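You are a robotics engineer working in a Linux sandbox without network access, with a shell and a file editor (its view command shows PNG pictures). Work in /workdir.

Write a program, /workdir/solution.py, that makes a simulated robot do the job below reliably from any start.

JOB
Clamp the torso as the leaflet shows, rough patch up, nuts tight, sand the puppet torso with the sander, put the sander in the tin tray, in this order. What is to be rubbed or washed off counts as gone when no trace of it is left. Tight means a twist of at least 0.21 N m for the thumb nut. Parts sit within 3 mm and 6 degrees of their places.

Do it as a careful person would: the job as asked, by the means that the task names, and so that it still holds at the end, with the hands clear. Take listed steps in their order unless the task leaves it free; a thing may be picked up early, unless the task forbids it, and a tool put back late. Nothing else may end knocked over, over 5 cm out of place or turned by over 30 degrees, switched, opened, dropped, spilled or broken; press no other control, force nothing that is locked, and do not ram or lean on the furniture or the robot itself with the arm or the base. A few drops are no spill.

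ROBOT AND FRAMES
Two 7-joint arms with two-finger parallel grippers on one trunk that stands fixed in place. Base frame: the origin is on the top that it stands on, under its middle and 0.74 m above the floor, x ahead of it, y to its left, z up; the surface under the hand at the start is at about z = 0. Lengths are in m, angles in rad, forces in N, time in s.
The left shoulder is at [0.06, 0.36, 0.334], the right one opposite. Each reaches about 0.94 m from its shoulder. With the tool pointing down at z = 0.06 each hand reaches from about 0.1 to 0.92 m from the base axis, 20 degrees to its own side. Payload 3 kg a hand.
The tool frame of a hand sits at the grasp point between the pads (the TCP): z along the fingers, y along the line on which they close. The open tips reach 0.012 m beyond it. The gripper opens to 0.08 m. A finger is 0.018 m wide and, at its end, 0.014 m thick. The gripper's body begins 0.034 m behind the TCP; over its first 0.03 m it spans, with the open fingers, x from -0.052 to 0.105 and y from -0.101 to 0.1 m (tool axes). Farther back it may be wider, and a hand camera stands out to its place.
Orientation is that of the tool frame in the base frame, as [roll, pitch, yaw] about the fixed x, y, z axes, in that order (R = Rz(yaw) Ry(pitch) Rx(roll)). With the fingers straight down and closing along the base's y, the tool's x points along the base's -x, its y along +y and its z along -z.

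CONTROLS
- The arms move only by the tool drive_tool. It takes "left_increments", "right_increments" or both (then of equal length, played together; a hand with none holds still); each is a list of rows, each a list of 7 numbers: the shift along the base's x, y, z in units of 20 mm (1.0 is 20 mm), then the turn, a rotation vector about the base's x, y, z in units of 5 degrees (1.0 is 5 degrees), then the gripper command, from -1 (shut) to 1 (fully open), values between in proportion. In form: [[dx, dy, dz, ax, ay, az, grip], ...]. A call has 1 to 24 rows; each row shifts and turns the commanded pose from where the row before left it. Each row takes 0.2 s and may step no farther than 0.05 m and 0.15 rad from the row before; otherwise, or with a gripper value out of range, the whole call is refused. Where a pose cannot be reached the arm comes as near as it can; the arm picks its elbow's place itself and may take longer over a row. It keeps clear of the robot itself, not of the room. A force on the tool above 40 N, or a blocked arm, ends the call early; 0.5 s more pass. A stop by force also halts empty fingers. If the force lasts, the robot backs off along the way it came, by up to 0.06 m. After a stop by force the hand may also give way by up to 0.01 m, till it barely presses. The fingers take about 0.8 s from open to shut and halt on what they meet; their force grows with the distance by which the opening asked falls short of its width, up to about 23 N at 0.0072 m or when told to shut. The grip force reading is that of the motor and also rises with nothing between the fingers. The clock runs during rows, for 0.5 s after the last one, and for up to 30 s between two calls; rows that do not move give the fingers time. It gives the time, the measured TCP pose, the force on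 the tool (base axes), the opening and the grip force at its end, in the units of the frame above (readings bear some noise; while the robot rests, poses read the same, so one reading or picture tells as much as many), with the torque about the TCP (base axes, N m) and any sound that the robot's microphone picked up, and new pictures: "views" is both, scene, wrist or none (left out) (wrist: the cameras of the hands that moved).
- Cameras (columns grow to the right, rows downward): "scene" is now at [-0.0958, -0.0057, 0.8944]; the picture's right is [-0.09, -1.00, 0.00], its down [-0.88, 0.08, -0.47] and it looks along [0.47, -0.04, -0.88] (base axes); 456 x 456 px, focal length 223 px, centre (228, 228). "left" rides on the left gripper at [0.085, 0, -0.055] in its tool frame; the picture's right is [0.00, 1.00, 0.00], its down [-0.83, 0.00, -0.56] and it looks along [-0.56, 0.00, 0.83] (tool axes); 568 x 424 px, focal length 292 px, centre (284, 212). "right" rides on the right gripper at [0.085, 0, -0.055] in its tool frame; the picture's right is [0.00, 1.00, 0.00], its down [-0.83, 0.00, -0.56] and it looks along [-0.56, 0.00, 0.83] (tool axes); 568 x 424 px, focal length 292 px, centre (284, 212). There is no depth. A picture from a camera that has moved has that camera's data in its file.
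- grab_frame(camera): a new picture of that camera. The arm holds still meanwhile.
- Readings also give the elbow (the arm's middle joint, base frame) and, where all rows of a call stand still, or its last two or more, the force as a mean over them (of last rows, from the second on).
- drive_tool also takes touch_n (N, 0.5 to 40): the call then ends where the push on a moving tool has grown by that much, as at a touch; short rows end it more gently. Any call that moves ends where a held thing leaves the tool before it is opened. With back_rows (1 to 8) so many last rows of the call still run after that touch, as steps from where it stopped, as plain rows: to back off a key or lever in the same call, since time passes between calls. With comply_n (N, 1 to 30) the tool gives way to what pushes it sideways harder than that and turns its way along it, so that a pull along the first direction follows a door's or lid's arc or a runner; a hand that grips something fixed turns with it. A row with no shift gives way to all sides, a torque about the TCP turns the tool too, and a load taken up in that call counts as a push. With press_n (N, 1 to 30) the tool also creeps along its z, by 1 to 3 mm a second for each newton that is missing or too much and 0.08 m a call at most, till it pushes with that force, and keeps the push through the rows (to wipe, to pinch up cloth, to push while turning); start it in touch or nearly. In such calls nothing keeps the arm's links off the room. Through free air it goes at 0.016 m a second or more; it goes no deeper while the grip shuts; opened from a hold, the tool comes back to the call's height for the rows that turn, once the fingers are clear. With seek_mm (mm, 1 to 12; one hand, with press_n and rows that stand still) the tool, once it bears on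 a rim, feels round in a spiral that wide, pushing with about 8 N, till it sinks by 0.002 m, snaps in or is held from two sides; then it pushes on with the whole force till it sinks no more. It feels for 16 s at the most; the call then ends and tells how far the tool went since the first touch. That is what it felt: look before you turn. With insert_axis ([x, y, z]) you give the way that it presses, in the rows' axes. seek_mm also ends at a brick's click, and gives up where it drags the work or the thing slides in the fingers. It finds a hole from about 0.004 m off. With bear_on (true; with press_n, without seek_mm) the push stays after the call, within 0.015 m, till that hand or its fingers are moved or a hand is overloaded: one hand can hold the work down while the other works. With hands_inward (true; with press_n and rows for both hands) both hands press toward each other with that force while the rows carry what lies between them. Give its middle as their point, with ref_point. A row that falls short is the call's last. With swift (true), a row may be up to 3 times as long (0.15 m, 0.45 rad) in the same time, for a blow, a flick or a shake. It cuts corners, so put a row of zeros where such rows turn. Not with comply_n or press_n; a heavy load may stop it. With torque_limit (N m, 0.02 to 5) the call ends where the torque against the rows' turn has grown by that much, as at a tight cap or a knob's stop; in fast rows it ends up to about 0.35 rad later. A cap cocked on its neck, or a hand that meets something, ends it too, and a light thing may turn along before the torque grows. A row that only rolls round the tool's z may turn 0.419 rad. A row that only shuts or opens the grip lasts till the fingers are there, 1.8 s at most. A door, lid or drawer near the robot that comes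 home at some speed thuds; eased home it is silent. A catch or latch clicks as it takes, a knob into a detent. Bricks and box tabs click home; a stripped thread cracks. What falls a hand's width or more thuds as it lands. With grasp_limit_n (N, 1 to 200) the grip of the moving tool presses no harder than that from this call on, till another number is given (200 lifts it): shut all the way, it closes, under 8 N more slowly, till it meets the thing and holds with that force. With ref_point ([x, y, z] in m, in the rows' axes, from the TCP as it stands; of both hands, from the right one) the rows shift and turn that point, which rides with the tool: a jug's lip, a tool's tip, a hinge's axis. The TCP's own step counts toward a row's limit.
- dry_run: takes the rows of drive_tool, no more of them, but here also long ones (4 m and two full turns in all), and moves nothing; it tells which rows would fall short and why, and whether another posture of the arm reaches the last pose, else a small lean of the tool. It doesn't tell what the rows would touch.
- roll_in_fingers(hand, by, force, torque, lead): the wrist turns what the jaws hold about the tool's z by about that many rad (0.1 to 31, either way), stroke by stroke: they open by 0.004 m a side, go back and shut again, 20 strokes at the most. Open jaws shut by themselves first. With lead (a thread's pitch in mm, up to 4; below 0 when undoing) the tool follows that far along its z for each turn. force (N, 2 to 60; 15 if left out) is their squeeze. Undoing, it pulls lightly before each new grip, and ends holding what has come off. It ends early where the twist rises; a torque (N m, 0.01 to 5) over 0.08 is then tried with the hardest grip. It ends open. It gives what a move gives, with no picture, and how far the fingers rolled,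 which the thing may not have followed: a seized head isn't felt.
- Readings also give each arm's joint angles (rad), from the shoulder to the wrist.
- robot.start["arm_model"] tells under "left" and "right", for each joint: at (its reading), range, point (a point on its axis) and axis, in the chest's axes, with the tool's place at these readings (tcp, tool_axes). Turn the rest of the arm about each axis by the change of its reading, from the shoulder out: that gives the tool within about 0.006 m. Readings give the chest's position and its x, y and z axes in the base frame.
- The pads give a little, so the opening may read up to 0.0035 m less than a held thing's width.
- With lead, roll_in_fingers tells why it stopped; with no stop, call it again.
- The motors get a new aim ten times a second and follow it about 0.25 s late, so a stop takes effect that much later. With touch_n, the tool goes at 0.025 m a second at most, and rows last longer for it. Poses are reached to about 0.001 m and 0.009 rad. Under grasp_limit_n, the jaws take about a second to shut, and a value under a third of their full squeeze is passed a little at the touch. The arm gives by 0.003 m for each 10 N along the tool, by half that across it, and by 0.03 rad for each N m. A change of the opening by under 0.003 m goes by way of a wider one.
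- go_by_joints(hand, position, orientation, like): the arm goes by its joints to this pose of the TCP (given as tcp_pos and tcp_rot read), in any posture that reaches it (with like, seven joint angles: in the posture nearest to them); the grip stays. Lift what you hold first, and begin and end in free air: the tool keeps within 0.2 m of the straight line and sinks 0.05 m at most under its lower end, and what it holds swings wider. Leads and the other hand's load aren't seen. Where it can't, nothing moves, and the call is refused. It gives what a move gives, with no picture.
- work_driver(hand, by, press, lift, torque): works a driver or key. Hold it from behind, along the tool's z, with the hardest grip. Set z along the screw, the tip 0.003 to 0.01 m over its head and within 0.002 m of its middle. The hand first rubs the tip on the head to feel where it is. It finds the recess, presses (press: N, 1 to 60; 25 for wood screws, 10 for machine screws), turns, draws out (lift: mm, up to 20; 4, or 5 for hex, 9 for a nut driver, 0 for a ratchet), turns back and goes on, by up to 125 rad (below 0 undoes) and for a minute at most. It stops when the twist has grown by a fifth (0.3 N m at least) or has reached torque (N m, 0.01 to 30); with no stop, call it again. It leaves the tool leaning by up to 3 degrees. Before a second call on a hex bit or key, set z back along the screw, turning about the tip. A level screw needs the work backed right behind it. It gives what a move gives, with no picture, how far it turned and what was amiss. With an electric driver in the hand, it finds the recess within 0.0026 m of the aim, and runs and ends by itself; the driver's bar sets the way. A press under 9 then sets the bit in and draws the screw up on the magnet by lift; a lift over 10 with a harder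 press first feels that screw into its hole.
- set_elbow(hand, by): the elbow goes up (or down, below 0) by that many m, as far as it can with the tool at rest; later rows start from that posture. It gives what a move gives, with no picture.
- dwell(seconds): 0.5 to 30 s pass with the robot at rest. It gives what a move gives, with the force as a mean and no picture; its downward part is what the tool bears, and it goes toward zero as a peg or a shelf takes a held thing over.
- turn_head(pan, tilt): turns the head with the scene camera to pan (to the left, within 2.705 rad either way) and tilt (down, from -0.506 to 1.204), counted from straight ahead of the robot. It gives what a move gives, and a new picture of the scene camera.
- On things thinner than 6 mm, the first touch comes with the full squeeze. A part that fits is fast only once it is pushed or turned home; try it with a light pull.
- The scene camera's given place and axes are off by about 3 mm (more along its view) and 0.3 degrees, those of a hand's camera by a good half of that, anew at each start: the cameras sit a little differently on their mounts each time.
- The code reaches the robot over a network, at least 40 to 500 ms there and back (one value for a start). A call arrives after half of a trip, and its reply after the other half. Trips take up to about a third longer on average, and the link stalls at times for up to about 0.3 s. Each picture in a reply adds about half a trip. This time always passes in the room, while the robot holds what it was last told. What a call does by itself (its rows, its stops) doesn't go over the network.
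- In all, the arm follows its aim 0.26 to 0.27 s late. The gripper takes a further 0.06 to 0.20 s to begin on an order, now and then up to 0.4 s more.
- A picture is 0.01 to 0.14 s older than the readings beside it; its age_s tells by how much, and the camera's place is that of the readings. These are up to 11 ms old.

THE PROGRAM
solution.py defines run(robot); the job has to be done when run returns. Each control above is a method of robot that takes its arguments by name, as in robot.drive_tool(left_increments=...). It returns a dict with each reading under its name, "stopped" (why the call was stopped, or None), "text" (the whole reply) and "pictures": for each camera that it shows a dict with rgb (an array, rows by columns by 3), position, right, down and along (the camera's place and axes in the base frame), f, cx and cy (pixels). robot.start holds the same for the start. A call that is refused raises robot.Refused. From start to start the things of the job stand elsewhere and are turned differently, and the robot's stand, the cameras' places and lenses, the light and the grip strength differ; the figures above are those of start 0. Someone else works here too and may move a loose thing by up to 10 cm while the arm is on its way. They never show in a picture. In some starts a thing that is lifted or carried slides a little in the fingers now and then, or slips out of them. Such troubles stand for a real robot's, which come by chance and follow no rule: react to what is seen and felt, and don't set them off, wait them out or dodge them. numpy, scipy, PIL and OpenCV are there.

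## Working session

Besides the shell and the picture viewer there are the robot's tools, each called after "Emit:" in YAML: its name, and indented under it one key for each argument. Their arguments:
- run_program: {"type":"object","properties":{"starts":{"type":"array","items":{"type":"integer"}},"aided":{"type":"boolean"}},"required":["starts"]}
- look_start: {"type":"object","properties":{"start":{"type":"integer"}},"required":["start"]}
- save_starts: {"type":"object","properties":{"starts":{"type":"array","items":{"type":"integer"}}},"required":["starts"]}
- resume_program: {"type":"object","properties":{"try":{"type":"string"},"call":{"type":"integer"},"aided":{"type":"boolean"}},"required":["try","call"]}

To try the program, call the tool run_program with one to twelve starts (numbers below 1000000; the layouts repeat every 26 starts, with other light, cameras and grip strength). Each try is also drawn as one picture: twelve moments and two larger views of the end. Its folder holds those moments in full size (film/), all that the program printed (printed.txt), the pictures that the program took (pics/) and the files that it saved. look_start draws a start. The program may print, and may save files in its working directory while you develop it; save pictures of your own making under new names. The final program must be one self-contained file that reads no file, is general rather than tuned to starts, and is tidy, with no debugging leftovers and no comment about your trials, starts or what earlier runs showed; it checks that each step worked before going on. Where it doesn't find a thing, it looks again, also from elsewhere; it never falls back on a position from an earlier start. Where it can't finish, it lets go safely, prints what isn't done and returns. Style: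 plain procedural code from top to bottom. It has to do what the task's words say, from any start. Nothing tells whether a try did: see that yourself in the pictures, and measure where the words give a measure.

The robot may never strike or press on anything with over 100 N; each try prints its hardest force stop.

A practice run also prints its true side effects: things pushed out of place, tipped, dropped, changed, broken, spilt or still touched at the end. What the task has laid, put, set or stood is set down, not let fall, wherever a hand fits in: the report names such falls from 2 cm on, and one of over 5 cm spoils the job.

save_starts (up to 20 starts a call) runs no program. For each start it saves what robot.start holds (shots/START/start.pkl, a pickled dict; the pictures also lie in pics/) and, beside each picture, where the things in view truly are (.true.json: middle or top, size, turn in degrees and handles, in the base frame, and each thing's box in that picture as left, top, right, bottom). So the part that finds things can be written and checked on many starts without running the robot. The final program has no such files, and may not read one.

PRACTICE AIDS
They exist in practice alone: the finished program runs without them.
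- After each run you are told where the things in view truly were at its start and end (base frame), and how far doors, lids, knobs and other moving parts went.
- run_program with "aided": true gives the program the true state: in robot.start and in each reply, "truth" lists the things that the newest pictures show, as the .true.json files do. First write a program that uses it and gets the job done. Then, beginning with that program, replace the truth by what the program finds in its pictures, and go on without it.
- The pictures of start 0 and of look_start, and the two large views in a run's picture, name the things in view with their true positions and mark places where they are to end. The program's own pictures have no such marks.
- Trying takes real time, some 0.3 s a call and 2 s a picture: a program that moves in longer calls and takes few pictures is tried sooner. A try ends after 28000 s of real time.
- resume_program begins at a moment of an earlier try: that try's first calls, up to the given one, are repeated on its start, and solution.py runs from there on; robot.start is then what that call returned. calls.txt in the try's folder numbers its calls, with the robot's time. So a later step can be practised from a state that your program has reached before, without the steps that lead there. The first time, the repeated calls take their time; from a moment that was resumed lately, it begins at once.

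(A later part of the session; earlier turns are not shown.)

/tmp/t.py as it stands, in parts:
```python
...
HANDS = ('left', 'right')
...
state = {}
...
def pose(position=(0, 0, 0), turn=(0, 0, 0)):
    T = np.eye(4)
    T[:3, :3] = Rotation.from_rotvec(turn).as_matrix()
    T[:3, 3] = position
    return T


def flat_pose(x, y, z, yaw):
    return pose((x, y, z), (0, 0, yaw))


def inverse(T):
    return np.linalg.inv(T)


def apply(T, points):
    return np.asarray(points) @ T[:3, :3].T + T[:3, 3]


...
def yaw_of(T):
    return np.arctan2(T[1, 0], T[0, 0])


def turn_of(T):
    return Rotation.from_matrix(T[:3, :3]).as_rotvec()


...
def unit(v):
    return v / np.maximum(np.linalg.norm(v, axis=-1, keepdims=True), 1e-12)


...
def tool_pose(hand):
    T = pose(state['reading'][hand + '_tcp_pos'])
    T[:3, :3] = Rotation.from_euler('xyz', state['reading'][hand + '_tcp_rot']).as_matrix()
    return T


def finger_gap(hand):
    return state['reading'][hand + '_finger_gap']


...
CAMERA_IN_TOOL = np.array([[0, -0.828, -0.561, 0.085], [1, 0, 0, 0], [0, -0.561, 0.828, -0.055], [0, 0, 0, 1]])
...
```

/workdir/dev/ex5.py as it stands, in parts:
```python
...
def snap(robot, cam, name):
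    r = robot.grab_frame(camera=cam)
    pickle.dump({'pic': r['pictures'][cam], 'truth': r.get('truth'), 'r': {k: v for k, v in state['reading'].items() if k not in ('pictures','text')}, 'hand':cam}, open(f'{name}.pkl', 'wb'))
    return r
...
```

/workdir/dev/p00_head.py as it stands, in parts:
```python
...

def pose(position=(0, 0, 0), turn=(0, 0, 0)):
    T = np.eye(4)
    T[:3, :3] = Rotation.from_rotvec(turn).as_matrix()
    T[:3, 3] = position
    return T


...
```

```bash
cd /workdir; cat > dev/p30_fit.py <<'E'


# ---------------------------------------------------------------- shapes, and fitting them to the edges in pictures

def solid(*lofts):
    """A triangle mesh of lofts. A loft is a stack of rings with equally many points each, closed at both ends."""
    vertices, faces = [], []
    for rings in lofts:
        rings = np.asarray(rings, float)
        count, size = rings.shape[:2]
        index = sum(map(len, vertices)) + np.arange(count * size).reshape(count, size)
        caps = np.repeat(index[-1, -1] + np.array([[1], [2]]), size, 1)
        a = np.vstack([caps[:1], index, caps[1:]])
        b = np.roll(a, -1, 1)
        triangles = np.vstack([np.stack([a[1:-1], b[1:-1], b[2:]], -1).reshape(-1, 3)[:-size],
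                               np.stack([a[:-2], b[1:-1], a[1:-1]], -1).reshape(-1, 3)[:size],
                               np.stack([a[1:-1], b[2:], a[2:]], -1).reshape(-1, 3)[:-size],
                               np.stack([a[-2], b[-2], a[-1]], -1)])
        vertices.append(np.vstack([rings.reshape(-1, 3), rings[[0, -1]].mean(1)]))
        corners = np.vstack(vertices)[triangles]
        faces.append(triangles if np.linalg.det(corners - corners.mean((0, 1))).sum() > 0 else triangles[:, ::-1])
    vertices, faces = np.vstack(vertices) / 1000, np.vstack(faces)
    corners = vertices[faces]
    normals = unit(np.cross(corners[:, 1] - corners[:, 0], corners[:, 2] - corners[:, 0]))
    sides = np.sort(np.stack([faces, np.roll(faces, -1, 1)], -1).reshape(-1, 2), axis=1)
    order = np.lexsort(sides.T)
    edges, beside = sides[order[::2]], (order // 3).reshape(-1, 2)
    sharp = (normals[beside[:, 0]] * normals[beside[:, 1]]).sum(1) < 0.55
    return dict(vertices=vertices, faces=faces, normals=normals, edges=edges, beside=beside, sharp=sharp)


def ring(z, radius, x=0.0, y=0.0, count=16):
    angle = np.arange(count) * 2 * np.pi / count
    return np.stack([x + radius * np.cos(angle), y + radius * np.sin(angle), np.full(count, z)], 1)


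def rounded(z, length, width, corner):
    angle = (np.arange(4)[:, None] + np.linspace(0, 1, 4)).ravel() * np.pi / 2
    signs = np.repeat([[1, 1], [-1, 1], [-1, -1], [1, -1]], 4, 0)
    outline = signs * [length / 2 - corner, width / 2 - corner] + corner * np.stack([np.cos(angle), np.sin(angle)], 1)
    return np.c_[outline, np.full(16, z)]


def beam(x, width, stations):
    """A block along y; at each station (y, bottom, top) its cross-section is a rectangle."""
    return [[(x - width / 2, y, bottom), (x + width / 2, y, bottom), (x + width / 2, y, top), (x - width / 2, y, top)]
            for y, bottom, top in stations]


def notch(half_length, half_width, rim, depth, power=2.0):
    """Stations (y, level) along a face with a rounded notch in its middle."""
    across = np.sin(np.linspace(-1.35, 1.35, 13)) / np.sin(1.35)
    sink = (1 - np.abs(0.97 * across) ** power) ** (1 / power)
    level = rim + depth * (sink - sink[0]) / (1 - sink[0])
    return [(-half_length, rim), *zip(half_width * across, level), (half_length, rim)]


def oval(x, half_width, half_height, power=2.0, z=0.0):
    angle = (np.arange(28) + 0.5) * 2 * np.pi / 28
    c, s = np.cos(angle), np.sin(angle)
    radius = (np.abs(c) ** power + np.abs(s) ** power) ** (-1 / power)
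    return np.stack([np.full(28, x), half_width * radius * c, z + half_height * radius * s], 1)


def make_view(reading, camera):
    """A picture with what is needed to relate it to the room."""
    picture = reading['pictures'][camera]
    given = pose(picture['position'])
    given[:3, :3] = Rotation.from_matrix(np.stack([picture['right'], picture['down'], picture['along']], 1)).as_matrix()
    view = dict(camera=camera, rgb=picture['rgb'], given=given, f=picture['f'], centre=np.array([picture['cx'], picture['cy']]) - 0.5,
                tones=cv2.GaussianBlur(np.log(picture['rgb'].astype(np.float32) + 25), (0, 0), 0.6))
    if camera in HANDS:
        view.update(tool=tool_pose(camera), gap=finger_gap(camera))
    return view


def camera_pose(view):
    return view['given'] @ state['camera_error'][view['camera']]


def project(view, points, camera=None):
    local = apply(inverse(camera_pose(view) if camera is None else camera), points)
    return view['centre'] + view['f'] * local[..., :2] / np.maximum(local[..., 2:], 1e-3)


def point_at_height(view, pixels, z):
    camera = camera_pose(view)
    offsets = (np.asarray(pixels) - view['centre']) / view['f']
    rays = np.concatenate([offsets, np.ones(offsets.shape[:-1] + (1,))], -1) @ camera[:3, :3].T
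    return camera[:3, 3] + rays * (z - camera[2, 3]) / np.minimum(rays[..., 2:], -1e-3)


def sample(image, pixels):
    grid = np.asarray(pixels, np.float32)
    values = cv2.remap(image, grid.reshape(len(grid), -1, 2), None, cv2.INTER_LINEAR, borderMode=cv2.BORDER_REPLICATE)
    return values.reshape(grid.shape[:-1] + image.shape[2:])


def hidden_by(shape, eye, points):
    """Which points the shape hides from the eye (all in the shape's frame)."""
    corners = shape['vertices'][shape['faces']] - eye
    corners = corners[(corners[:, 0] * shape['normals']).sum(1) < -1e-5]
    corners = corners[np.abs(np.linalg.det(corners)) > 1e-14]
    weights = ((points - eye) @ np.linalg.inv(corners).transpose(1, 0, 2).reshape(3, -1)).reshape(len(points), -1, 3)
    return ((weights.min(2) > 0) & (weights.sum(2) > 1.008)).any(1)


def in_sight(view, points, others=()):
    """Which points lie in the picture, hidden neither by the hand nor by the others, given as (shape, pose)."""
    pixels, eye = project(view, points), camera_pose(view)[:3, 3]
    seen = ((pixels > 3) & (pixels < np.array(view['rgb'].shape[1::-1]) - 4)).all(1)
    if 'tool' in view:
        halves = [(FINGER, view['tool'] @ pose(turn=(0, 0, side)) @ pose((0, view['gap'] / 2, 0))) for side in (0, np.pi)]
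        others = [*others, *halves, (PALM, view['tool'])]
    for shape, T in others:
        if seen.any():
            seen[seen] = ~hidden_by(shape, apply(inverse(T), eye), apply(inverse(T), points[seen]))
    return seen


def outline(shape, T, view, others=(), spacing=4.0):
    """Points on the edges that the view should show: edge numbers and places along them."""
    eye = apply(inverse(T), camera_pose(view)[:3, 3])
    facing = ((eye - shape['vertices'][shape['faces'][:, 0]]) * shape['normals']).sum(1)[shape['beside']] > 0
    chosen = np.flatnonzero((facing[:, 0] != facing[:, 1]) | (shape['sharp'] & facing[:, 0]))
    ends = project(view, apply(T, shape['vertices']))[shape['edges'][chosen]]
    run = np.r_[0, np.cumsum(np.minimum(np.linalg.norm(ends[:, 1] - ends[:, 0], axis=1), 600))]
    marks = np.arange(spacing / 2, run[-1], max(spacing, run[-1] / 600))
    which = np.searchsorted(run, marks) - 1
    edge, along = chosen[which], (marks - run[which]) / (run[which + 1] - run[which])
    points = edge_points(shape, edge, along)
    seen = in_sight(view, apply(T, points), others)
    if seen.any():
        seen[seen] = ~hidden_by(shape, eye, points[seen])
    return edge[seen], along[seen]


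def edge_points(shape, edge, along):
    ends = shape['vertices'][shape['edges'][edge]]
    return ends[:, 0] + along[:, None] * (ends[:, 1] - ends[:, 0])


def match_edges(shape, T, view, edge, along, reach):
    """Looks across each outline point for the picture's edge: its pixel, the normal and how clear it is."""
    pixels = project(view, apply(T, edge_points(shape, edge, along)))
    tangent = unit(project(view, apply(T, edge_points(shape, edge, along + 0.01))) - pixels)
    normal = tangent[:, ::-1] * [1, -1]
    steps = np.arange(-reach - 1, reach + 1.01, 0.5)
    grid = pixels[:, None, None] + steps[:, None, None] * normal[:, None, None] + np.array([[-1.2], [0], [1.2]]) * tangent[:, None, None]
    profile = sample(view['tones'], grid).mean(2)
    slope = profile[:, 2:] - profile[:, :-2]
    grey = slope.mean(2, keepdims=True)
    strength = np.sqrt(grey[..., 0] ** 2 + 4 * ((slope - grey) ** 2).sum(2))
    middle = strength[:, 1:-1]
    peaks = (middle >= strength[:, :-2]) & (middle > strength[:, 2:])
    best = (peaks * np.sqrt(middle) * np.exp(-0.5 * (steps[2:-2] / reach) ** 2)).argmax(1)
    rows = np.arange(len(best))
    left, top, right = (strength[rows, best + k] for k in range(3))
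    offset = steps[2:-2][best] + 0.25 * (left - right) / np.minimum(left - 2 * top + right, -1e-6)
    clarity = np.clip((top - 0.015) / 0.05, 0, 1) * peaks[rows, best]
    return pixels + np.clip(offset, -reach - 1, reach + 1)[:, None] * normal, normal, clarity


def fit(shape, T, views, freedom, reaches=(8, 5, 3, 2, 1.5), others=(), camera_freedom=None):
    """Moves the shape till its edges lie on those in the views. Returns its pose and the share of edges found.

    freedom is the spread allowed for the three shifts and three turns in the shape's own axes. With camera_freedom
    the error in the camera's given pose is fitted as well.
    """
    camera = views[0]['camera']
    spread = np.r_[freedom, np.zeros(6) if camera_freedom is None else camera_freedom]
    start, error = T, state['camera_error'][camera]
    x, share = np.zeros(12), 0.0

    def misses(x, matches):
        placed, shift = start @ pose(*(x * spread)[:6].reshape(2, 3)), pose(*(x * spread)[6:].reshape(2, 3))
        return np.concatenate([((project(view, apply(placed, points), view['given'] @ error @ shift if view['camera'] == camera else None)
                                 - pixels) * normal).sum(1) for view, points, pixels, normal, _ in matches])

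    for reach in reaches:
        matches = []
        for view in views:
            edge, along = outline(shape, T, view, others)
            if len(edge):
                matches.append((view, edge_points(shape, edge, along), *match_edges(shape, T, view, edge, along, reach)))
        if sum(len(match[1]) for match in matches) < 12:
            return T, 0.0
        clarity = np.concatenate([match[4] for match in matches])
        miss = misses(x, matches)
        J = np.stack([(misses(x + 1e-3 * step, matches) - miss) / 1e-3 if free else 0 * miss
                      for step, free in zip(np.eye(12), spread)], 1)
        step = np.zeros(12)
        for _ in range(6):
            weight = clarity / (1 + ((miss + J @ step) / (0.35 * reach)) ** 2) ** 2
            step = np.linalg.solve(J.T @ (J * weight[:, None]) + np.eye(12), -J.T @ (weight * miss) - x)
        x = x + step
        share = np.mean((np.abs(miss + J @ step) < 1.0) * np.minimum(1, 2 * clarity))
        T = start @ pose(*(x * spread)[:6].reshape(2, 3))
        state['camera_error'][camera] = error @ pose(*(x * spread)[6:].reshape(2, 3))
    return T, share


FINGER = solid([[(-11.5, y0, z), (11.5, y0, z), (11.5, y1, z), (-11.5, y1, z)]
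                for z, y0, y1 in [(-45, 0, 30), (-13, 0, 21), (13, 0, 16)]])
PALM = solid(beam(0, 50, [(-100, -80, -34), (100, -80, -34)]))
E
cat > dev/devlib.py <<'E'
import pickle, glob, time, json, os
from PIL import Image
np.set_printoptions(precision=4,suppress=True,linewidth=170)
state['camera_error']={c:np.eye(4) for c in ('left','right','scene')}
def load(f):
    d=pickle.load(open(f,'rb')); state['reading']=d['r']; c=d['hand']
    v=make_view({'pictures':{c:d['pic']}},c); t=d.get('truth'); v['truth']=t['things'] if isinstance(t,dict) else t; v['name']=f
    return v
def true_pose(v,name,near=None,z=0):
    L=[t for t in v['truth'] if t['name']==name]
    if near is not None: L.sort(key=lambda t:np.linalg.norm(np.array(t['centre'][:2])-near[:2]))
    t=L[0]; return flat_pose(t['centre'][0],t['centre'][1],z,np.radians(t['yaw']))
def overlay(v,items,size=300,zoom=None,others=()):
    pts=[]
    for shape,T in items:
        e,a=outline(shape,T,v,others,spacing=2.5); pts.append(project(v,apply(T,edge_points(shape,e,a))))
    P=np.vstack(pts)
    if len(P)==0: return np.zeros((size,size,3),'u1')
    c=(P.min(0)+P.max(0))/2; z=zoom or size/(np.ptp(P,axis=0).max()+24)
    M=np.array([[-z,0,size/2+z*c[0]],[0,-z,size/2+z*c[1]]])
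    im=cv2.warpAffine(v['rgb'],M,(size,size),flags=cv2.INTER_CUBIC)
    for p in P@M[:,:2].T+M[:,2]: cv2.circle(im,tuple(int(round(x*8)) for x in p),6,(0,255,255),-1,cv2.LINE_AA,3)
    return im
def sheet(ims,cols,out='v/a.png'):
    ims=list(ims)
    while len(ims)%cols: ims.append(0*ims[0])
    Image.fromarray(np.vstack([np.hstack(ims[i:i+cols]) for i in range(0,len(ims),cols)])).save(out)
def measure(build,dims,T,views,free=(1,1,0,0,0,1),cam=False,reaches=(6,4,3,2,1.5,1.5,1.2),fixed=()):
    keys=[k for k in dims if k not in fixed]; dims=dict(dims); c=views[0]['camera']
    for reach in reaches:
        shape=build(**dims); M=[]
        for v in views:
            e,a=outline(shape,T,v,spacing=2.5)
            if len(e): M.append((v,e,a,*match_edges(shape,T,v,e,a,reach)))
        def res(x):
            s=build(**{**dims,**{k:dims[k]+d for k,d in zip(keys,x[12:])}}) if np.any(x[12:]) else shape
            P=T@pose(x[:3]/1000*free[:3],x[3:6]/100*free[3:]); E=pose(x[6:9]/1000*cam,x[9:12]/300*cam)
            return np.concatenate([((project(v,apply(P,edge_points(s,e,a)),camera_pose(v)@E)-px)*n).sum(1) for v,e,a,px,n,_ in M])
        n=12+len(keys); r=res(np.zeros(n)); J=np.stack([(res(1e-3*s)-r)/1e-3 for s in np.eye(n)],1); cl=np.concatenate([m[5] for m in M]); x=np.zeros(n)
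        for _ in range(6):
            w=cl/(1+((r+J@x)/(0.35*reach))**2)**2; x=np.linalg.solve(J.T@(J*w[:,None])+0.3*np.eye(n),-J.T@(w*r))
        T=T@pose(x[:3]/1000*free[:3],x[3:6]/100*free[3:]); state['camera_error'][c]=state['camera_error'][c]@pose(x[6:9]/1000*cam,x[9:12]/300*cam)
        for k,d in zip(keys,x[12:]): dims[k]+=d
    r=r+J@x
    print({k:round(float(v),2) for k,v in dims.items()},'pose',T[:3,3],np.degrees(turn_of(T)),'med',np.median(np.abs(r)).round(2),'share',np.mean(np.abs(r)<1).round(2))
    return dims,T
E
cat > dev/t3.py <<'E'
R='runs/010_start0/'
a,b=load(R+'jig_1.pkl'),load(R+'jig_4.pkl')
for f in sorted(glob.glob(R+'*.pkl'))[::8]:
    v=load(f); M=inverse(v['tool'])@v['given']; print(M[:3,3]*1000,turn_of(inverse(CAMERA_IN_TOOL)@M)*1000)
def tri(pa,pb):
    A=[];B=[]
    for v,p,o in((a,pa,(1250,932)),(b,pb,(625,932))):
        px=np.array([567,423])-(np.array(p)-o)/1.1; e=v['given'][:3,3]; d=unit(point_at_height(v,px,0)-e); P=np.eye(3)-np.outer(d,d); A.append(P);B.append(P@e)
    return np.linalg.lstsq(np.vstack(A),np.hstack(B),rcond=None)[0]
for n,pa,pb in [('screw near',(1450,1280),(1015,1321)),('screw far',(1502,1146),(814,1294)),('screw r',(1767,1333),(1008,1123)),('tip near',(1526,1206),(1000,1165)),('tip far',(1555,1100),(848,1152)),('base near',(1533,1269),(987,1243)),('corner',(1427,1299),(1036,1350)),('corner',(1493,1136),(789,1315)),('neck',(1713,1259),(979,1104)),('neck',(1706,1172),(910,1099))]: print(n,tri(pa,pb))
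E
cat > mk.sh <<'E'
#!/bin/bash
# mk.sh test.py : parts + devlib + test, run offline
cd /workdir; cat dev/p[0-8]*.py dev/devlib.py "$1" > /tmp/t_$$.py; shift; python3 /tmp/t_$$.py "$@"; rm /tmp/t_$$.py
E
chmod +x mk.sh; ./mk.sh dev/t3.py
```

```text
[ 86.0005  -0.0499 -54.822 ] [-0.3693 -0.6741  2.4639]
[ 85.1437  -1.0268 -54.526 ] [-2.5842 -1.2191  0.6149]
[ 85.2126  -0.9099 -54.7113] [-0.8612 -0.8657 -0.8229]
[ 85.7207  -0.4859 -54.7008] [-0.5095 -1.414  -0.8213]
[ 85.852    0.7276 -53.9948] [-0.5467  0.701   1.3618]
[ 85.5634   0.5056 -54.4428] [-1.1215  0.5261  1.2137]
screw near [0.3055 0.0507 0.0204]
screw far [0.4234 0.0314 0.0194]
screw r [ 0.2739 -0.1391  0.0176]
tip near [ 0.315  -0.0028  0.092 ]
tip far [ 0.3974 -0.0161  0.0909]
base near [ 0.3136 -0.0015  0.0181]
corner [0.2956 0.0643 0.0149]
corner [0.4364 0.0419 0.0176]
neck [ 0.3069 -0.1059  0.0575]
neck [ 0.3666 -0.1188  0.0567]
```

```bash
cd /workdir; cat > dev/t4.py <<'E'
R='runs/010_start0/'
V=lambda n,ks=None:[load(f) for f in sorted(glob.glob(R+n+'_*.pkl')) if ks is None or int(f[:-4].split('_')[-1]) in ks]
def jig(L,W,H,sx,sy,sr,sh,top,cx,cy,cr,ch,nx,nt,nw,nh,nr,nd,nb):
    return solid(beam(0,L,[(-W/2,0,H),(W/2,0,H)]),*[[ring(H,sr,sx,s*sy),ring(top-ch,sr,sx,s*sy),ring(top,cr,sx,s*sy)] for s in(1,-1)],
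       *[[ring(H,nb,a*cx,b*cy,10),ring(H+sh,nb,a*cx,b*cy,10)] for a in(1,-1) for b in(1,-1)],
       beam(nx,nt,[(y,H,z) for y,z in notch(nw,nr,nh,-nd)]))
views=V('jig')
T=flat_pose(0.349,-0.054,0,np.radians(-99.3))
d=dict(L=214,W=142,H=18,sx=-53,sy=42,sr=4,sh=0.5,top=92,cx=96,cy=60,cr=2.5,ch=2,nx=66,nt=20,nw=30,nh=57,nr=11,nd=9,nb=4)
d,T=measure(jig,d,T,views,cam=True,reaches=(12,10,8,6,4,3,2,1.5,1.5,1.2,1.2))
print(state['camera_error']['left'][:3,3]*1000,turn_of(state['camera_error']['left'])*1000)
ims=[overlay(v,[(jig(**d),T)],450) for v in views[1::3]]
def cradle(W,L,H,nw,nd,p,hy,hr):
    return solid(beam(0,W,[(y,0,z) for y,z in notch(L,nw,H,-nd,p)]),*[[ring(H,hr,0,s*hy),ring(H+0.05,hr,0,s*hy)] for s in(1,-1)])
vs=V('cradle'); d,T=measure(cradle,dict(W=26,L=58,H=34,nw=25,nd=15,p=2.3,hy=42,hr=4.5),true_pose(vs[0],'waist cradle'),vs); ims+=[overlay(v,[(cradle(**d),T)],450) for v in vs[1:2]]
def bar(W,L,H,nw,nd,p,hy,hr):
    return solid(beam(0,W,[(y,z,H) for y,z in notch(L,nw,0,nd,p)]),*[[ring(H,hr,0,s*hy),ring(H+0.05,hr,0,s*hy)] for s in(1,-1)])
vs=V('bar'); d,T=measure(bar,dict(W=26,L=58,H=26,nw=25,nd=13,p=2.3,hy=42,hr=4.5),true_pose(vs[0],'clamp bar'),vs); ims+=[overlay(v,[(bar(**d),T)],450) for v in vs[1:2]]
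def sander(W,L,H,c,b,W2,L2):
    return solid([rounded(0,W2,L2,0.5),rounded(3,W2,L2,0.5)],[rounded(3,W,L,c),rounded(H-b,W,L,c),rounded(H-0.3*b,W-0.6*b,L-0.6*b,c),rounded(H,W-2*b,L-2*b,c)])
vs=V('sander',[2,3,4,5]); d,T=measure(sander,dict(W=42,L=70,H=32,c=3,b=3,W2=42,L2=70),true_pose(vs[0],'sander'),vs); ims+=[overlay(v,[(sander(**d),T)],450) for v in vs[1:2]]
def star(z,r,l):
    a=np.arange(36)*np.pi/18; q=r+l*np.cos(6*a); return np.stack([q*np.cos(a),q*np.sin(a),np.full(36,z)],1)
def nut(r,l,z0,z1,H,rt,hr):
    return solid([star(0,8,0),star(z0-1.5,8,0),star(z0-1.4,r-1.5,l),star(z0,r,l),star(z1,r,l),star(z1+1.5,r-1.5,l),star(H,rt,0)],[ring(H,hr),ring(H+0.05,hr)])
vs=V('nut'); T=true_pose(vs[0],'thumb nut',np.array([0.195,0.037]))
for y in (0,0.5): d,T2=measure(nut,dict(r=14.5,l=1.5,z0=7,z1=14,H=17,rt=6,hr=4),T@pose(turn=(0,0,y)),vs); ims+=[overlay(v,[(nut(**d),T2)],450) for v in vs[1:2]]
sheet(ims,4)
pickle.dump(state['camera_error'],open('dev/cam010.pk','wb'))
E
time ./mk.sh dev/t4.py
```

```text
{'L': 221.2, 'W': 144.57, 'H': 17.5, 'sx': -49.26, 'sy': 40.42, 'sr': 0.02, 'sh': 1.07, 'top': 91.68, 'cx': 96.72, 'cy': 60.42, 'cr': -0.04, 'ch': 5.35, 'nx': 71.63, 'nt': 20.14, 'nw': 30.16, 'nh': 51.31, 'nr': 11.77, 'nd': 11.67, 'nb': 4.04} pose [ 0.3484 -0.0546  0.    ] [ -0.     -0.    -99.422] med 0.28 share 0.88
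[-1.503  -0.2107 -1.1977] [1.4466 2.3435 2.4117]
{'W': 26.48, 'L': 58.54, 'H': 33.52, 'nw': 25.85, 'nd': 15.26, 'p': 5.37, 'hy': 42.41, 'hr': 4.32} pose [0.261  0.1089 0.    ] [  0.       0.     -71.4927] med 0.22 share 0.97
{'W': 26.41, 'L': 58.42, 'H': 25.4, 'nw': 26.97, 'nd': 14.81, 'p': 3.88, 'hy': 42.48, 'hr': 4.33} pose [ 0.1499 -0.1196  0.    ] [  0.       0.     131.4088] med 0.21 share 0.96
{'W': 40.79, 'L': 68.84, 'H': 30.43, 'c': 3.12, 'b': 0.79, 'W2': 39.02, 'L2': 71.04} pose [ 0.2315 -0.1942  0.    ] [  0.       0.     133.7515] med 0.23 share 0.87
{'r': 15.23, 'l': -1.54, 'z0': 5.37, 'z1': 14.28, 'H': 16.12, 'rt': 6.0, 'hr': 4.12} pose [0.1939 0.0371 0.    ] [  0.       0.     -43.2843] med 0.29 share 0.93
{'r': 15.2, 'l': 1.57, 'z0': 5.34, 'z1': 14.35, 'H': 16.13, 'rt': 6.0, 'hr': 4.12} pose [0.1939 0.0371 0.    ] [  0.       0.     -13.3649] med 0.28 share 0.93
real	0m7.657s
user	0m11.041s
sys	0m0.167s
```

View /workdir/v/a.png

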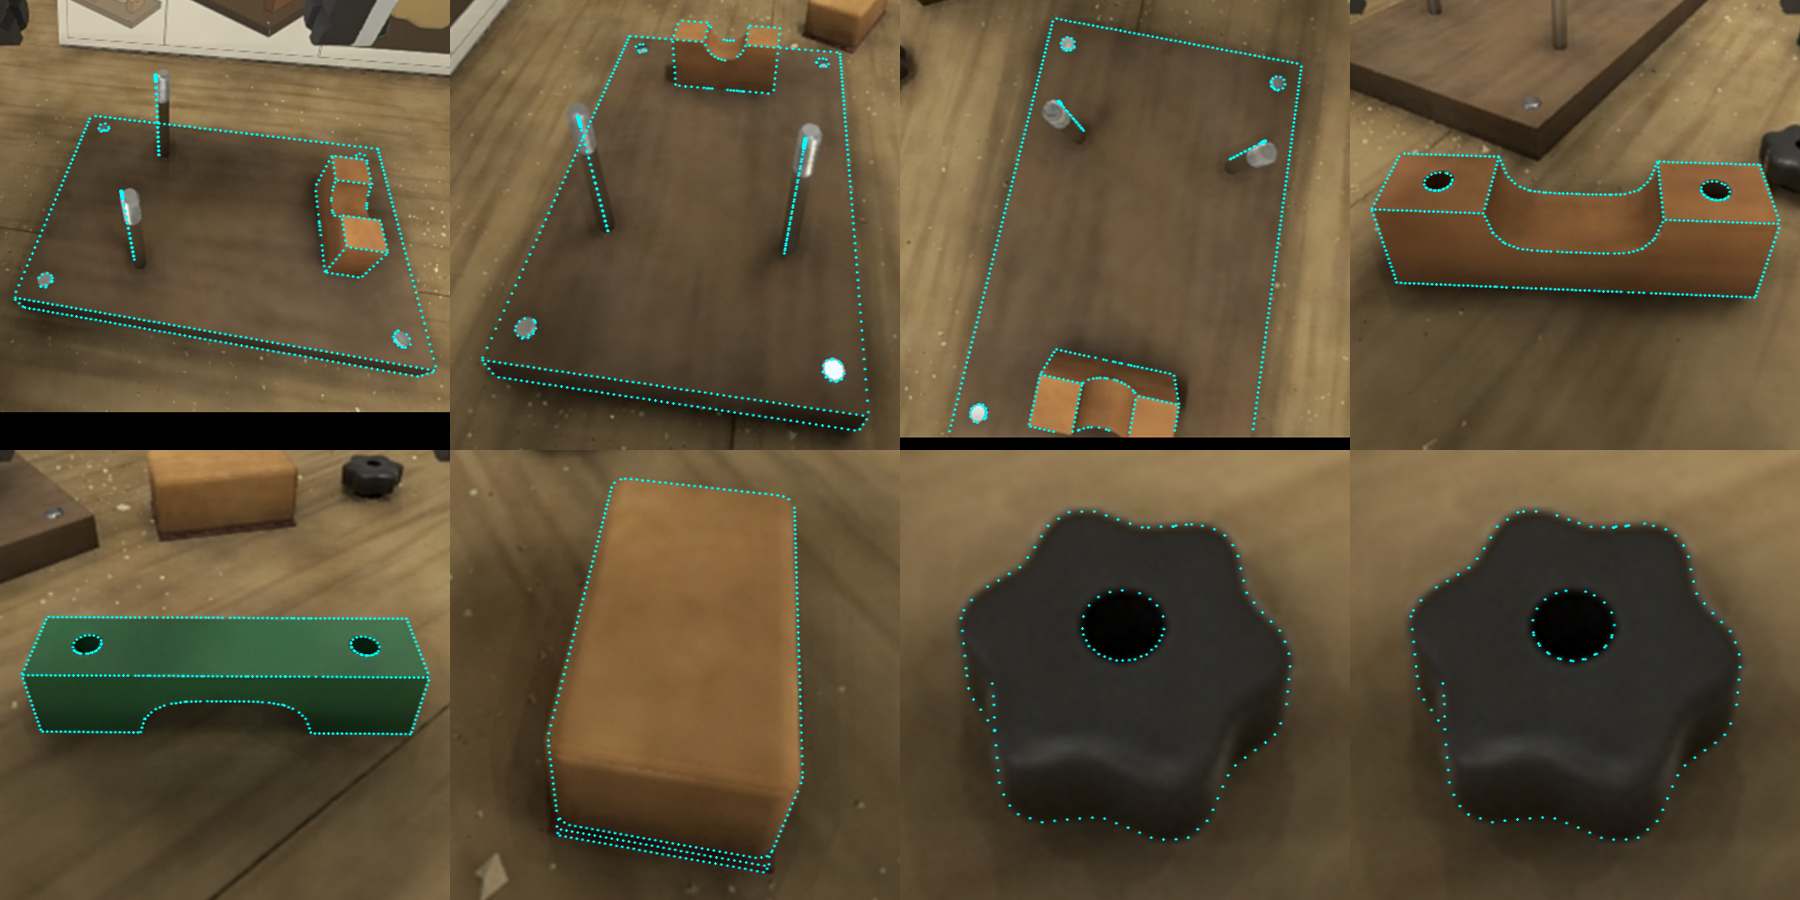

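```bash
cd /workdir; cat > dev/models_dev.py <<'E'
def jig(L,W,H,sx,sy,sr,sh,top,cx,cy,cr,ch,nx,nt,nw,nh,nr,nd,nb):
    return solid(beam(0,L,[(-W/2,0,H),(W/2,0,H)]),*[[ring(H,sr,sx,s*sy),ring(top-ch,sr,sx,s*sy),ring(top,cr,sx,s*sy)] for s in(1,-1)],
       *[[ring(H,nb,a*cx,b*cy,10),ring(H+sh,nb,a*cx,b*cy,10)] for a in(1,-1) for b in(1,-1)],
       beam(nx,nt,[(y,H,z) for y,z in notch(nw,nr,nh,-nd)]))
def cradle(W,L,H,nw,nd,p,hy,hr):
    return solid(beam(0,W,[(y,0,z) for y,z in notch(L,nw,H,-nd,p)]),*[[ring(H,hr,0,s*hy),ring(H+0.05,hr,0,s*hy)] for s in(1,-1)])
def bar(W,L,H,nw,nd,p,hy,hr):
    return solid(beam(0,W,[(y,z,H) for y,z in notch(L,nw,0,nd,p)]),*[[ring(H,hr,0,s*hy),ring(H+0.05,hr,0,s*hy)] for s in(1,-1)])
def star(z,r,l):
    a=np.arange(36)*np.pi/18; q=r+l*np.cos(6*a); return np.stack([q*np.cos(a),q*np.sin(a),np.full(36,z)],1)
def nut(r,l,z0,z1,H,rt,hr):
    return solid([star(0,8,0),star(z0-1.5,8,0),star(z0-1.4,r-1.5,l),star(z0,r,l),star(z1,r,l),star(z1+1.5,r-1.5,l),star(H,rt,0)],[ring(H,hr),ring(H+0.05,hr)])
E
cat dev/models_dev.py > dev/t5.py; cat >> dev/t5.py <<'E'
R='runs/010_start0/'
V=lambda n,ks=None:[load(f) for f in sorted(glob.glob(R+n+'_*.pkl')) if ks is None or int(f[:-4].split('_')[-1]) in ks]
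state['camera_error']=pickle.load(open('dev/cam010.pk','rb'))
views=V('jig'); T=flat_pose(0.3484,-0.0546,0,np.radians(-99.42))
d={'L': 221.2, 'W': 144.57, 'H': 17.5, 'sx': -53, 'sy': 42.4, 'sr': 3.5, 'sh': 1.07, 'top': 91.68, 'cx': 96.72, 'cy': 60.42, 'cr': 2.5, 'ch': 1.5, 'nx': 71.63, 'nt': 20.14, 'nw': 30.16, 'nh': 51.31, 'nr': 11.77, 'nd': 11.67, 'nb': 4.04}
d,T=measure(jig,d,T,views,cam=True,reaches=(5,4,3,2,1.5),fixed=('sr','cr','ch'))
d,T=measure(jig,d,T,views,cam=True,reaches=(2,1.5,1.5,1.2))
ims=[overlay(v,[(jig(**d),T)],600) for v in views[1:5:3]]; 
objs=[[jig(**d),T,views]]
for n,tn,sh in(('cradle','waist cradle',cradle(26,58,34,25.6,15.3,5.3,42,4.3)),('bar','clamp bar',bar(26,58,26,26.7,14.8,3.9,42,4.3))):
    vs=V(n); T,s=fit(sh,true_pose(vs[0],tn),vs,[.003,.003,.002,0,0,.05]); objs.append([sh,T,vs]); print(n,T[:3,3],s)
from scipy.optimize import least_squares
M=[]
for k,(sh,T,vs) in enumerate(objs):
    for v in vs:
        e,a=outline(sh,T,v,spacing=2.5); M.append((k,v,edge_points(sh,e,a),*match_edges(sh,T,v,e,a,2)))
def res(x,use,split=False):
    x=x*use; E=pose(x[:3]/1000,x[3:6]/1000); out=[]
    for k,v,P,px,n,c in M:
        o=x[9+4*k:13+4*k]; Q=apply(objs[k][1]@pose(o[:3]/1000,(0,0,o[3]/1000)),P*(1+x[8]/1000*(k==0)))
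        L=apply(inverse(v['given']@E),Q); u=L[:,:2]/L[:,2:]; u=u*(1+x[6]/1000+x[7]/1000*(u**2).sum(1,keepdims=True))
        out.append(((v['centre']+v['f']*u-px)*n).sum(1)*np.sqrt(c))
    return out if split else np.r_[np.concatenate(out),x*0.01]
for f,k in((0,0),(1,0),(1,1)):
    use=np.ones(21); use[6]=f; use[7]=k
    s=least_squares(res,np.zeros(21),args=(use,),loss='cauchy',f_scale=0.5); print(round(s.cost,1),s.x[:9].round(2),[ (objs[k][1]@pose(s.x[9+4*k:12+4*k]/1000))[:3,3] for k in range(3)])
print([round(float(np.median(np.abs(r))),2) for r in res(s.x,use,True)])
sheet(ims,2)
E
time ./mk.sh dev/t5.py
```

```text
{'L': 221.4, 'W': 144.66, 'H': 17.47, 'sx': -53.23, 'sy': 42.49, 'sr': 3.5, 'sh': 0.97, 'top': 92.93, 'cx': 96.78, 'cy': 60.48, 'cr': 2.5, 'ch': 1.5, 'nx': 71.68, 'nt': 20.17, 'nw': 30.18, 'nh': 51.28, 'nr': 11.79, 'nd': 11.59, 'nb': 4.03} pose [ 0.3484 -0.0546  0.    ] [ -0.      -0.     -99.3606] med 0.3 share 0.89
{'L': 221.32, 'W': 144.63, 'H': 17.45, 'sx': -52.73, 'sy': 42.5, 'sr': 3.11, 'sh': 1.07, 'top': 92.89, 'cx': 96.75, 'cy': 60.42, 'cr': 2.85, 'ch': 2.24, 'nx': 71.64, 'nt': 20.16, 'nw': 30.18, 'nh': 51.28, 'nr': 11.77, 'nd': 11.59, 'nb': 4.03} pose [ 0.3484 -0.0546  0.    ] [ -0.      -0.     -99.3652] med 0.28 share 0.89
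cradle [ 0.2607  0.1089 -0.0002] 0.85058737
bar [ 0.1499 -0.1193 -0.    ] 0.87034035
470.8 [-1.43  0.06 -0.05  2.78  2.08  2.43 -2.48 31.1  -6.27] [array([ 0.3484, -0.0544,  0.0005]), array([ 0.261 ,  0.1089, -0.0001]), array([ 0.1499, -0.1196, -0.0002])]
470.8 [-1.43  0.06  0.01  2.77  2.08  2.42 -0.41 87.5  -6.17] [array([ 0.3484, -0.0544,  0.0005]), array([ 0.261 ,  0.1089, -0.0001]), array([ 0.1499, -0.1196, -0.0002])]
470.7 [-1.43  0.05  0.04  2.71  2.08  2.43 -0.54 -0.48 -6.06] [array([ 0.3484, -0.0544,  0.0005]), array([ 0.261 ,  0.1089, -0.0001]), array([ 0.1499, -0.1196, -0.0002])]
[0.24, 0.15, 0.27, 0.22, 0.24, 0.18, 0.21, 0.21, 0.23, 0.25, 0.17, 0.21, 0.25, 0.3, 0.22, 0.16, 0.43, 0.59, 0.22, 0.38, 0.21, 0.2]
real	0m7.121s
user	0m11.307s
sys	0m0.140s
```

View /workdir/v/a.png

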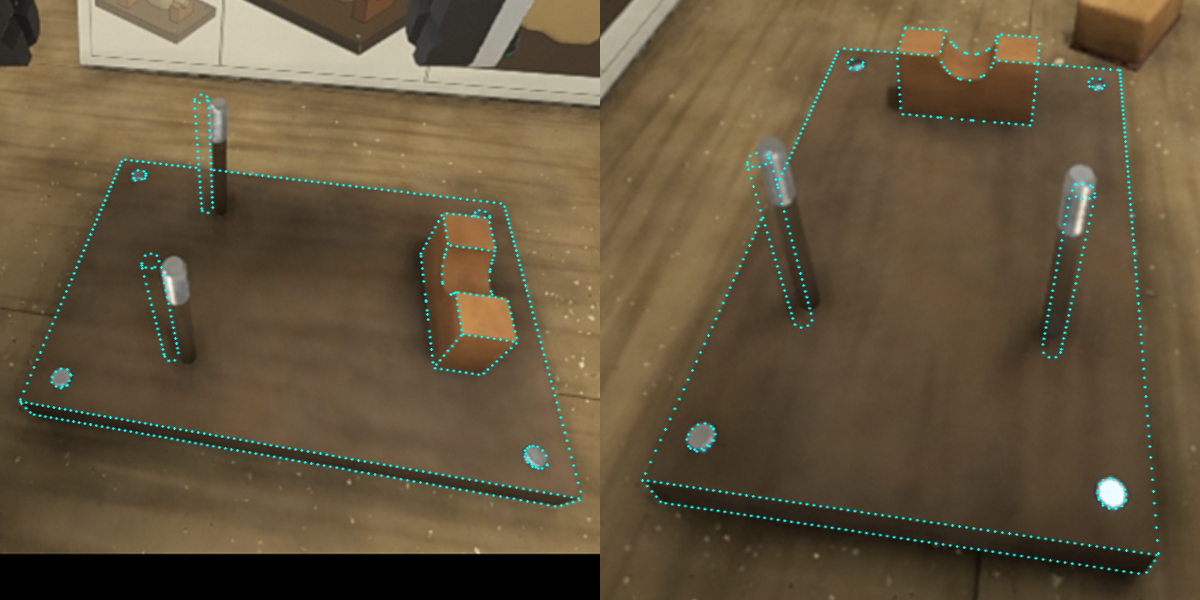

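```bash
cd /workdir; cat dev/models_dev.py > dev/t6.py; cat >> dev/t6.py <<'E'
R='runs/010_start0/'
V=lambda n,ks=None:[load(f) for f in sorted(glob.glob(R+n+'_*.pkl')) if ks is None or int(f[:-4].split('_')[-1]) in ks]
state['camera_error']['left']=pose(np.array([-1.43,0.06,0])/1000,np.array([2.7,2.1,2.4])/1000)@pose((-1.5e-3*0,0,0))
views=V('jig'); T=flat_pose(0.3484,-0.0546,0,np.radians(-99.42))
d={'L': 220, 'W': 144, 'H': 18, 'sx': -45, 'sy': 42, 'sr': 3.5, 'sh': 1.0, 'top': 92, 'cx': 96, 'cy': 60, 'cr': 2.5, 'ch': 1.5, 'nx': 71.2, 'nt': 20, 'nw': 30, 'nh': 51.5, 'nr': 11.7, 'nd': 11.6, 'nb': 4.0}
d,T=measure(jig,d,T,views,cam=True,reaches=(5,4,3,2,1.5),fixed=('sr','cr','ch','L','W','cx','cy'))
d,T=measure(jig,d,T,views,cam=True,reaches=(2,1.5,1.5,1.2),fixed=('L','W','cx','cy'))
print(state['camera_error']['left'][:3,3]*1000,turn_of(state['camera_error']['left'])*1000)
pickle.dump(state['camera_error'],open('dev/cam010.pk','wb'))
sh=jig(**d)
for v in views:
    T2,s=fit(sh,T,[v],[.003,.003,0,0,0,.02],reaches=(3,2,1.5)); print(((T2-T)[:3,3]*1000).round(2),np.degrees(yaw_of(T2)-yaw_of(T)).round(2),round(s,2),end=' | ')
print()
ims=[]
for v in views[1:5:3]:
    stud=solid([ring(60,d['sr'],d['sx'],-42),ring(d['top']-d['ch'],d['sr'],d['sx'],-42),ring(d['top'],d['cr'],d['sx'],-42)])
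    ims.append(overlay(v,[(stud,T)],450))
def torso(p,**k):
    n=len(k)//3
    return solid([oval(k[f'x{i}'],k[f'w{i}'],k[f'h{i}'],p) for i in range(n-1)],[oval(x,k[f'w{n-1}'],k[f'h{n-1}']) for x in (50,k[f'x{n-1}'])])
st=[(-78,29,18),(-75,31,20),(-68,31,20),(-66,26,17),(-28,26,17),(-26,27.5,18),(-12,28,19),(2,36,22),(14,39,23.5),(40,39,23.5),(50,33,20),(54,25,15),(78,10,10)]
d={'p':2.5}
for i,(x,w,h) in enumerate(st): d.update({f'x{i}':x,f'w{i}':w,f'h{i}':h})
vs=V('torso'); T=true_pose(vs[0],'puppet torso',z=0.031)
d,T=measure(torso,d,T,vs,free=(0,1,1,1,1,1),reaches=(8,6,5,4,3,3,2,2,1.5,1.5))
ims+=[overlay(v,[(torso(**d),T)],450) for v in vs[:1]+vs[2:7]]
sheet(ims,4)
E
time ./mk.sh dev/t6.py
```

```text
{'L': 220.0, 'W': 144.0, 'H': 17.6, 'sx': -44.87, 'sy': 42.02, 'sr': 3.5, 'sh': 1.37, 'top': 92.76, 'cx': 96.0, 'cy': 60.0, 'cr': 2.5, 'ch': 1.5, 'nx': 71.37, 'nt': 20.07, 'nw': 30.03, 'nh': 51.22, 'nr': 11.73, 'nd': 11.52, 'nb': 3.99} pose [ 0.3485 -0.0543  0.    ] [ -0.      -0.     -99.3787] med 0.29 share 0.9
{'L': 220.0, 'W': 144.0, 'H': 17.6, 'sx': -44.98, 'sy': 42.11, 'sr': 3.77, 'sh': 1.46, 'top': 91.82, 'cx': 96.0, 'cy': 60.0, 'cr': 3.21, 'ch': 1.3, 'nx': 71.34, 'nt': 20.06, 'nw': 30.01, 'nh': 51.24, 'nr': 11.72, 'nd': 11.51, 'nb': 3.96} pose [ 0.3485 -0.0544  0.    ] [ -0.      -0.     -99.4261] med 0.27 share 0.94
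[-1.5251 -0.3357 -0.1361] [1.5271 2.4882 2.4422]
[-0.31 -0.01  0.  ] -0.0 0.83 | [ 0.04 -0.03  0.  ] 0.04 0.93 | [0.04 0.15 0.  ] 0.02 0.93 | [-0.11 -0.09  0.  ] -0.01 0.85 | [0.   0.05 0.  ] 0.04 0.91 | [-0.02 -0.08  0.  ] 0.02 0.89 | [0.09 0.02 0.  ] -0.07 0.86 | [-0.01 -0.    0.  ] -0.02 0.84 | [0.14 0.04 0.  ] 0.01 0.86 | [-0.26 -0.02  0.  ] 0.12 0.85 | 
{'p': 3.03, 'x0': -78.4, 'w0': 29.1, 'h0': 17.46, 'x1': -77.24, 'w1': 30.09, 'h1': 17.97, 'x2': -70.5, 'w2': 30.0, 'h2': 18.37, 'x3': -65.98, 'w3': 25.03, 'h3': 14.86, 'x4': -34.75, 'w4': 25.13, 'h4': 14.8, 'x5': -30.53, 'w5': 27.67, 'h5': 16.3, 'x6': -14.53, 'w6': 29.2, 'h6': 17.18, 'x7': 2.11, 'w7': 37.4, 'h7': 22.48, 'x8': 7.91, 'w8': 39.13, 'h8': 23.39, 'x9': 37.83, 'w9': 39.09, 'h9': 23.67, 'x10': 46.75, 'w10': 33.21, 'h10': 20.01, 'x11': 52.05, 'w11': 17.9, 'h11': 10.38, 'x12': 76.83, 'w12': 10.81, 'h12': 11.6} pose [0.4175 0.2712 0.031 ] [ -0.9975  -0.4568 -95.8367] med 0.23 share 0.94
real	0m13.694s
user	0m13.787s
sys	0m0.356s
```

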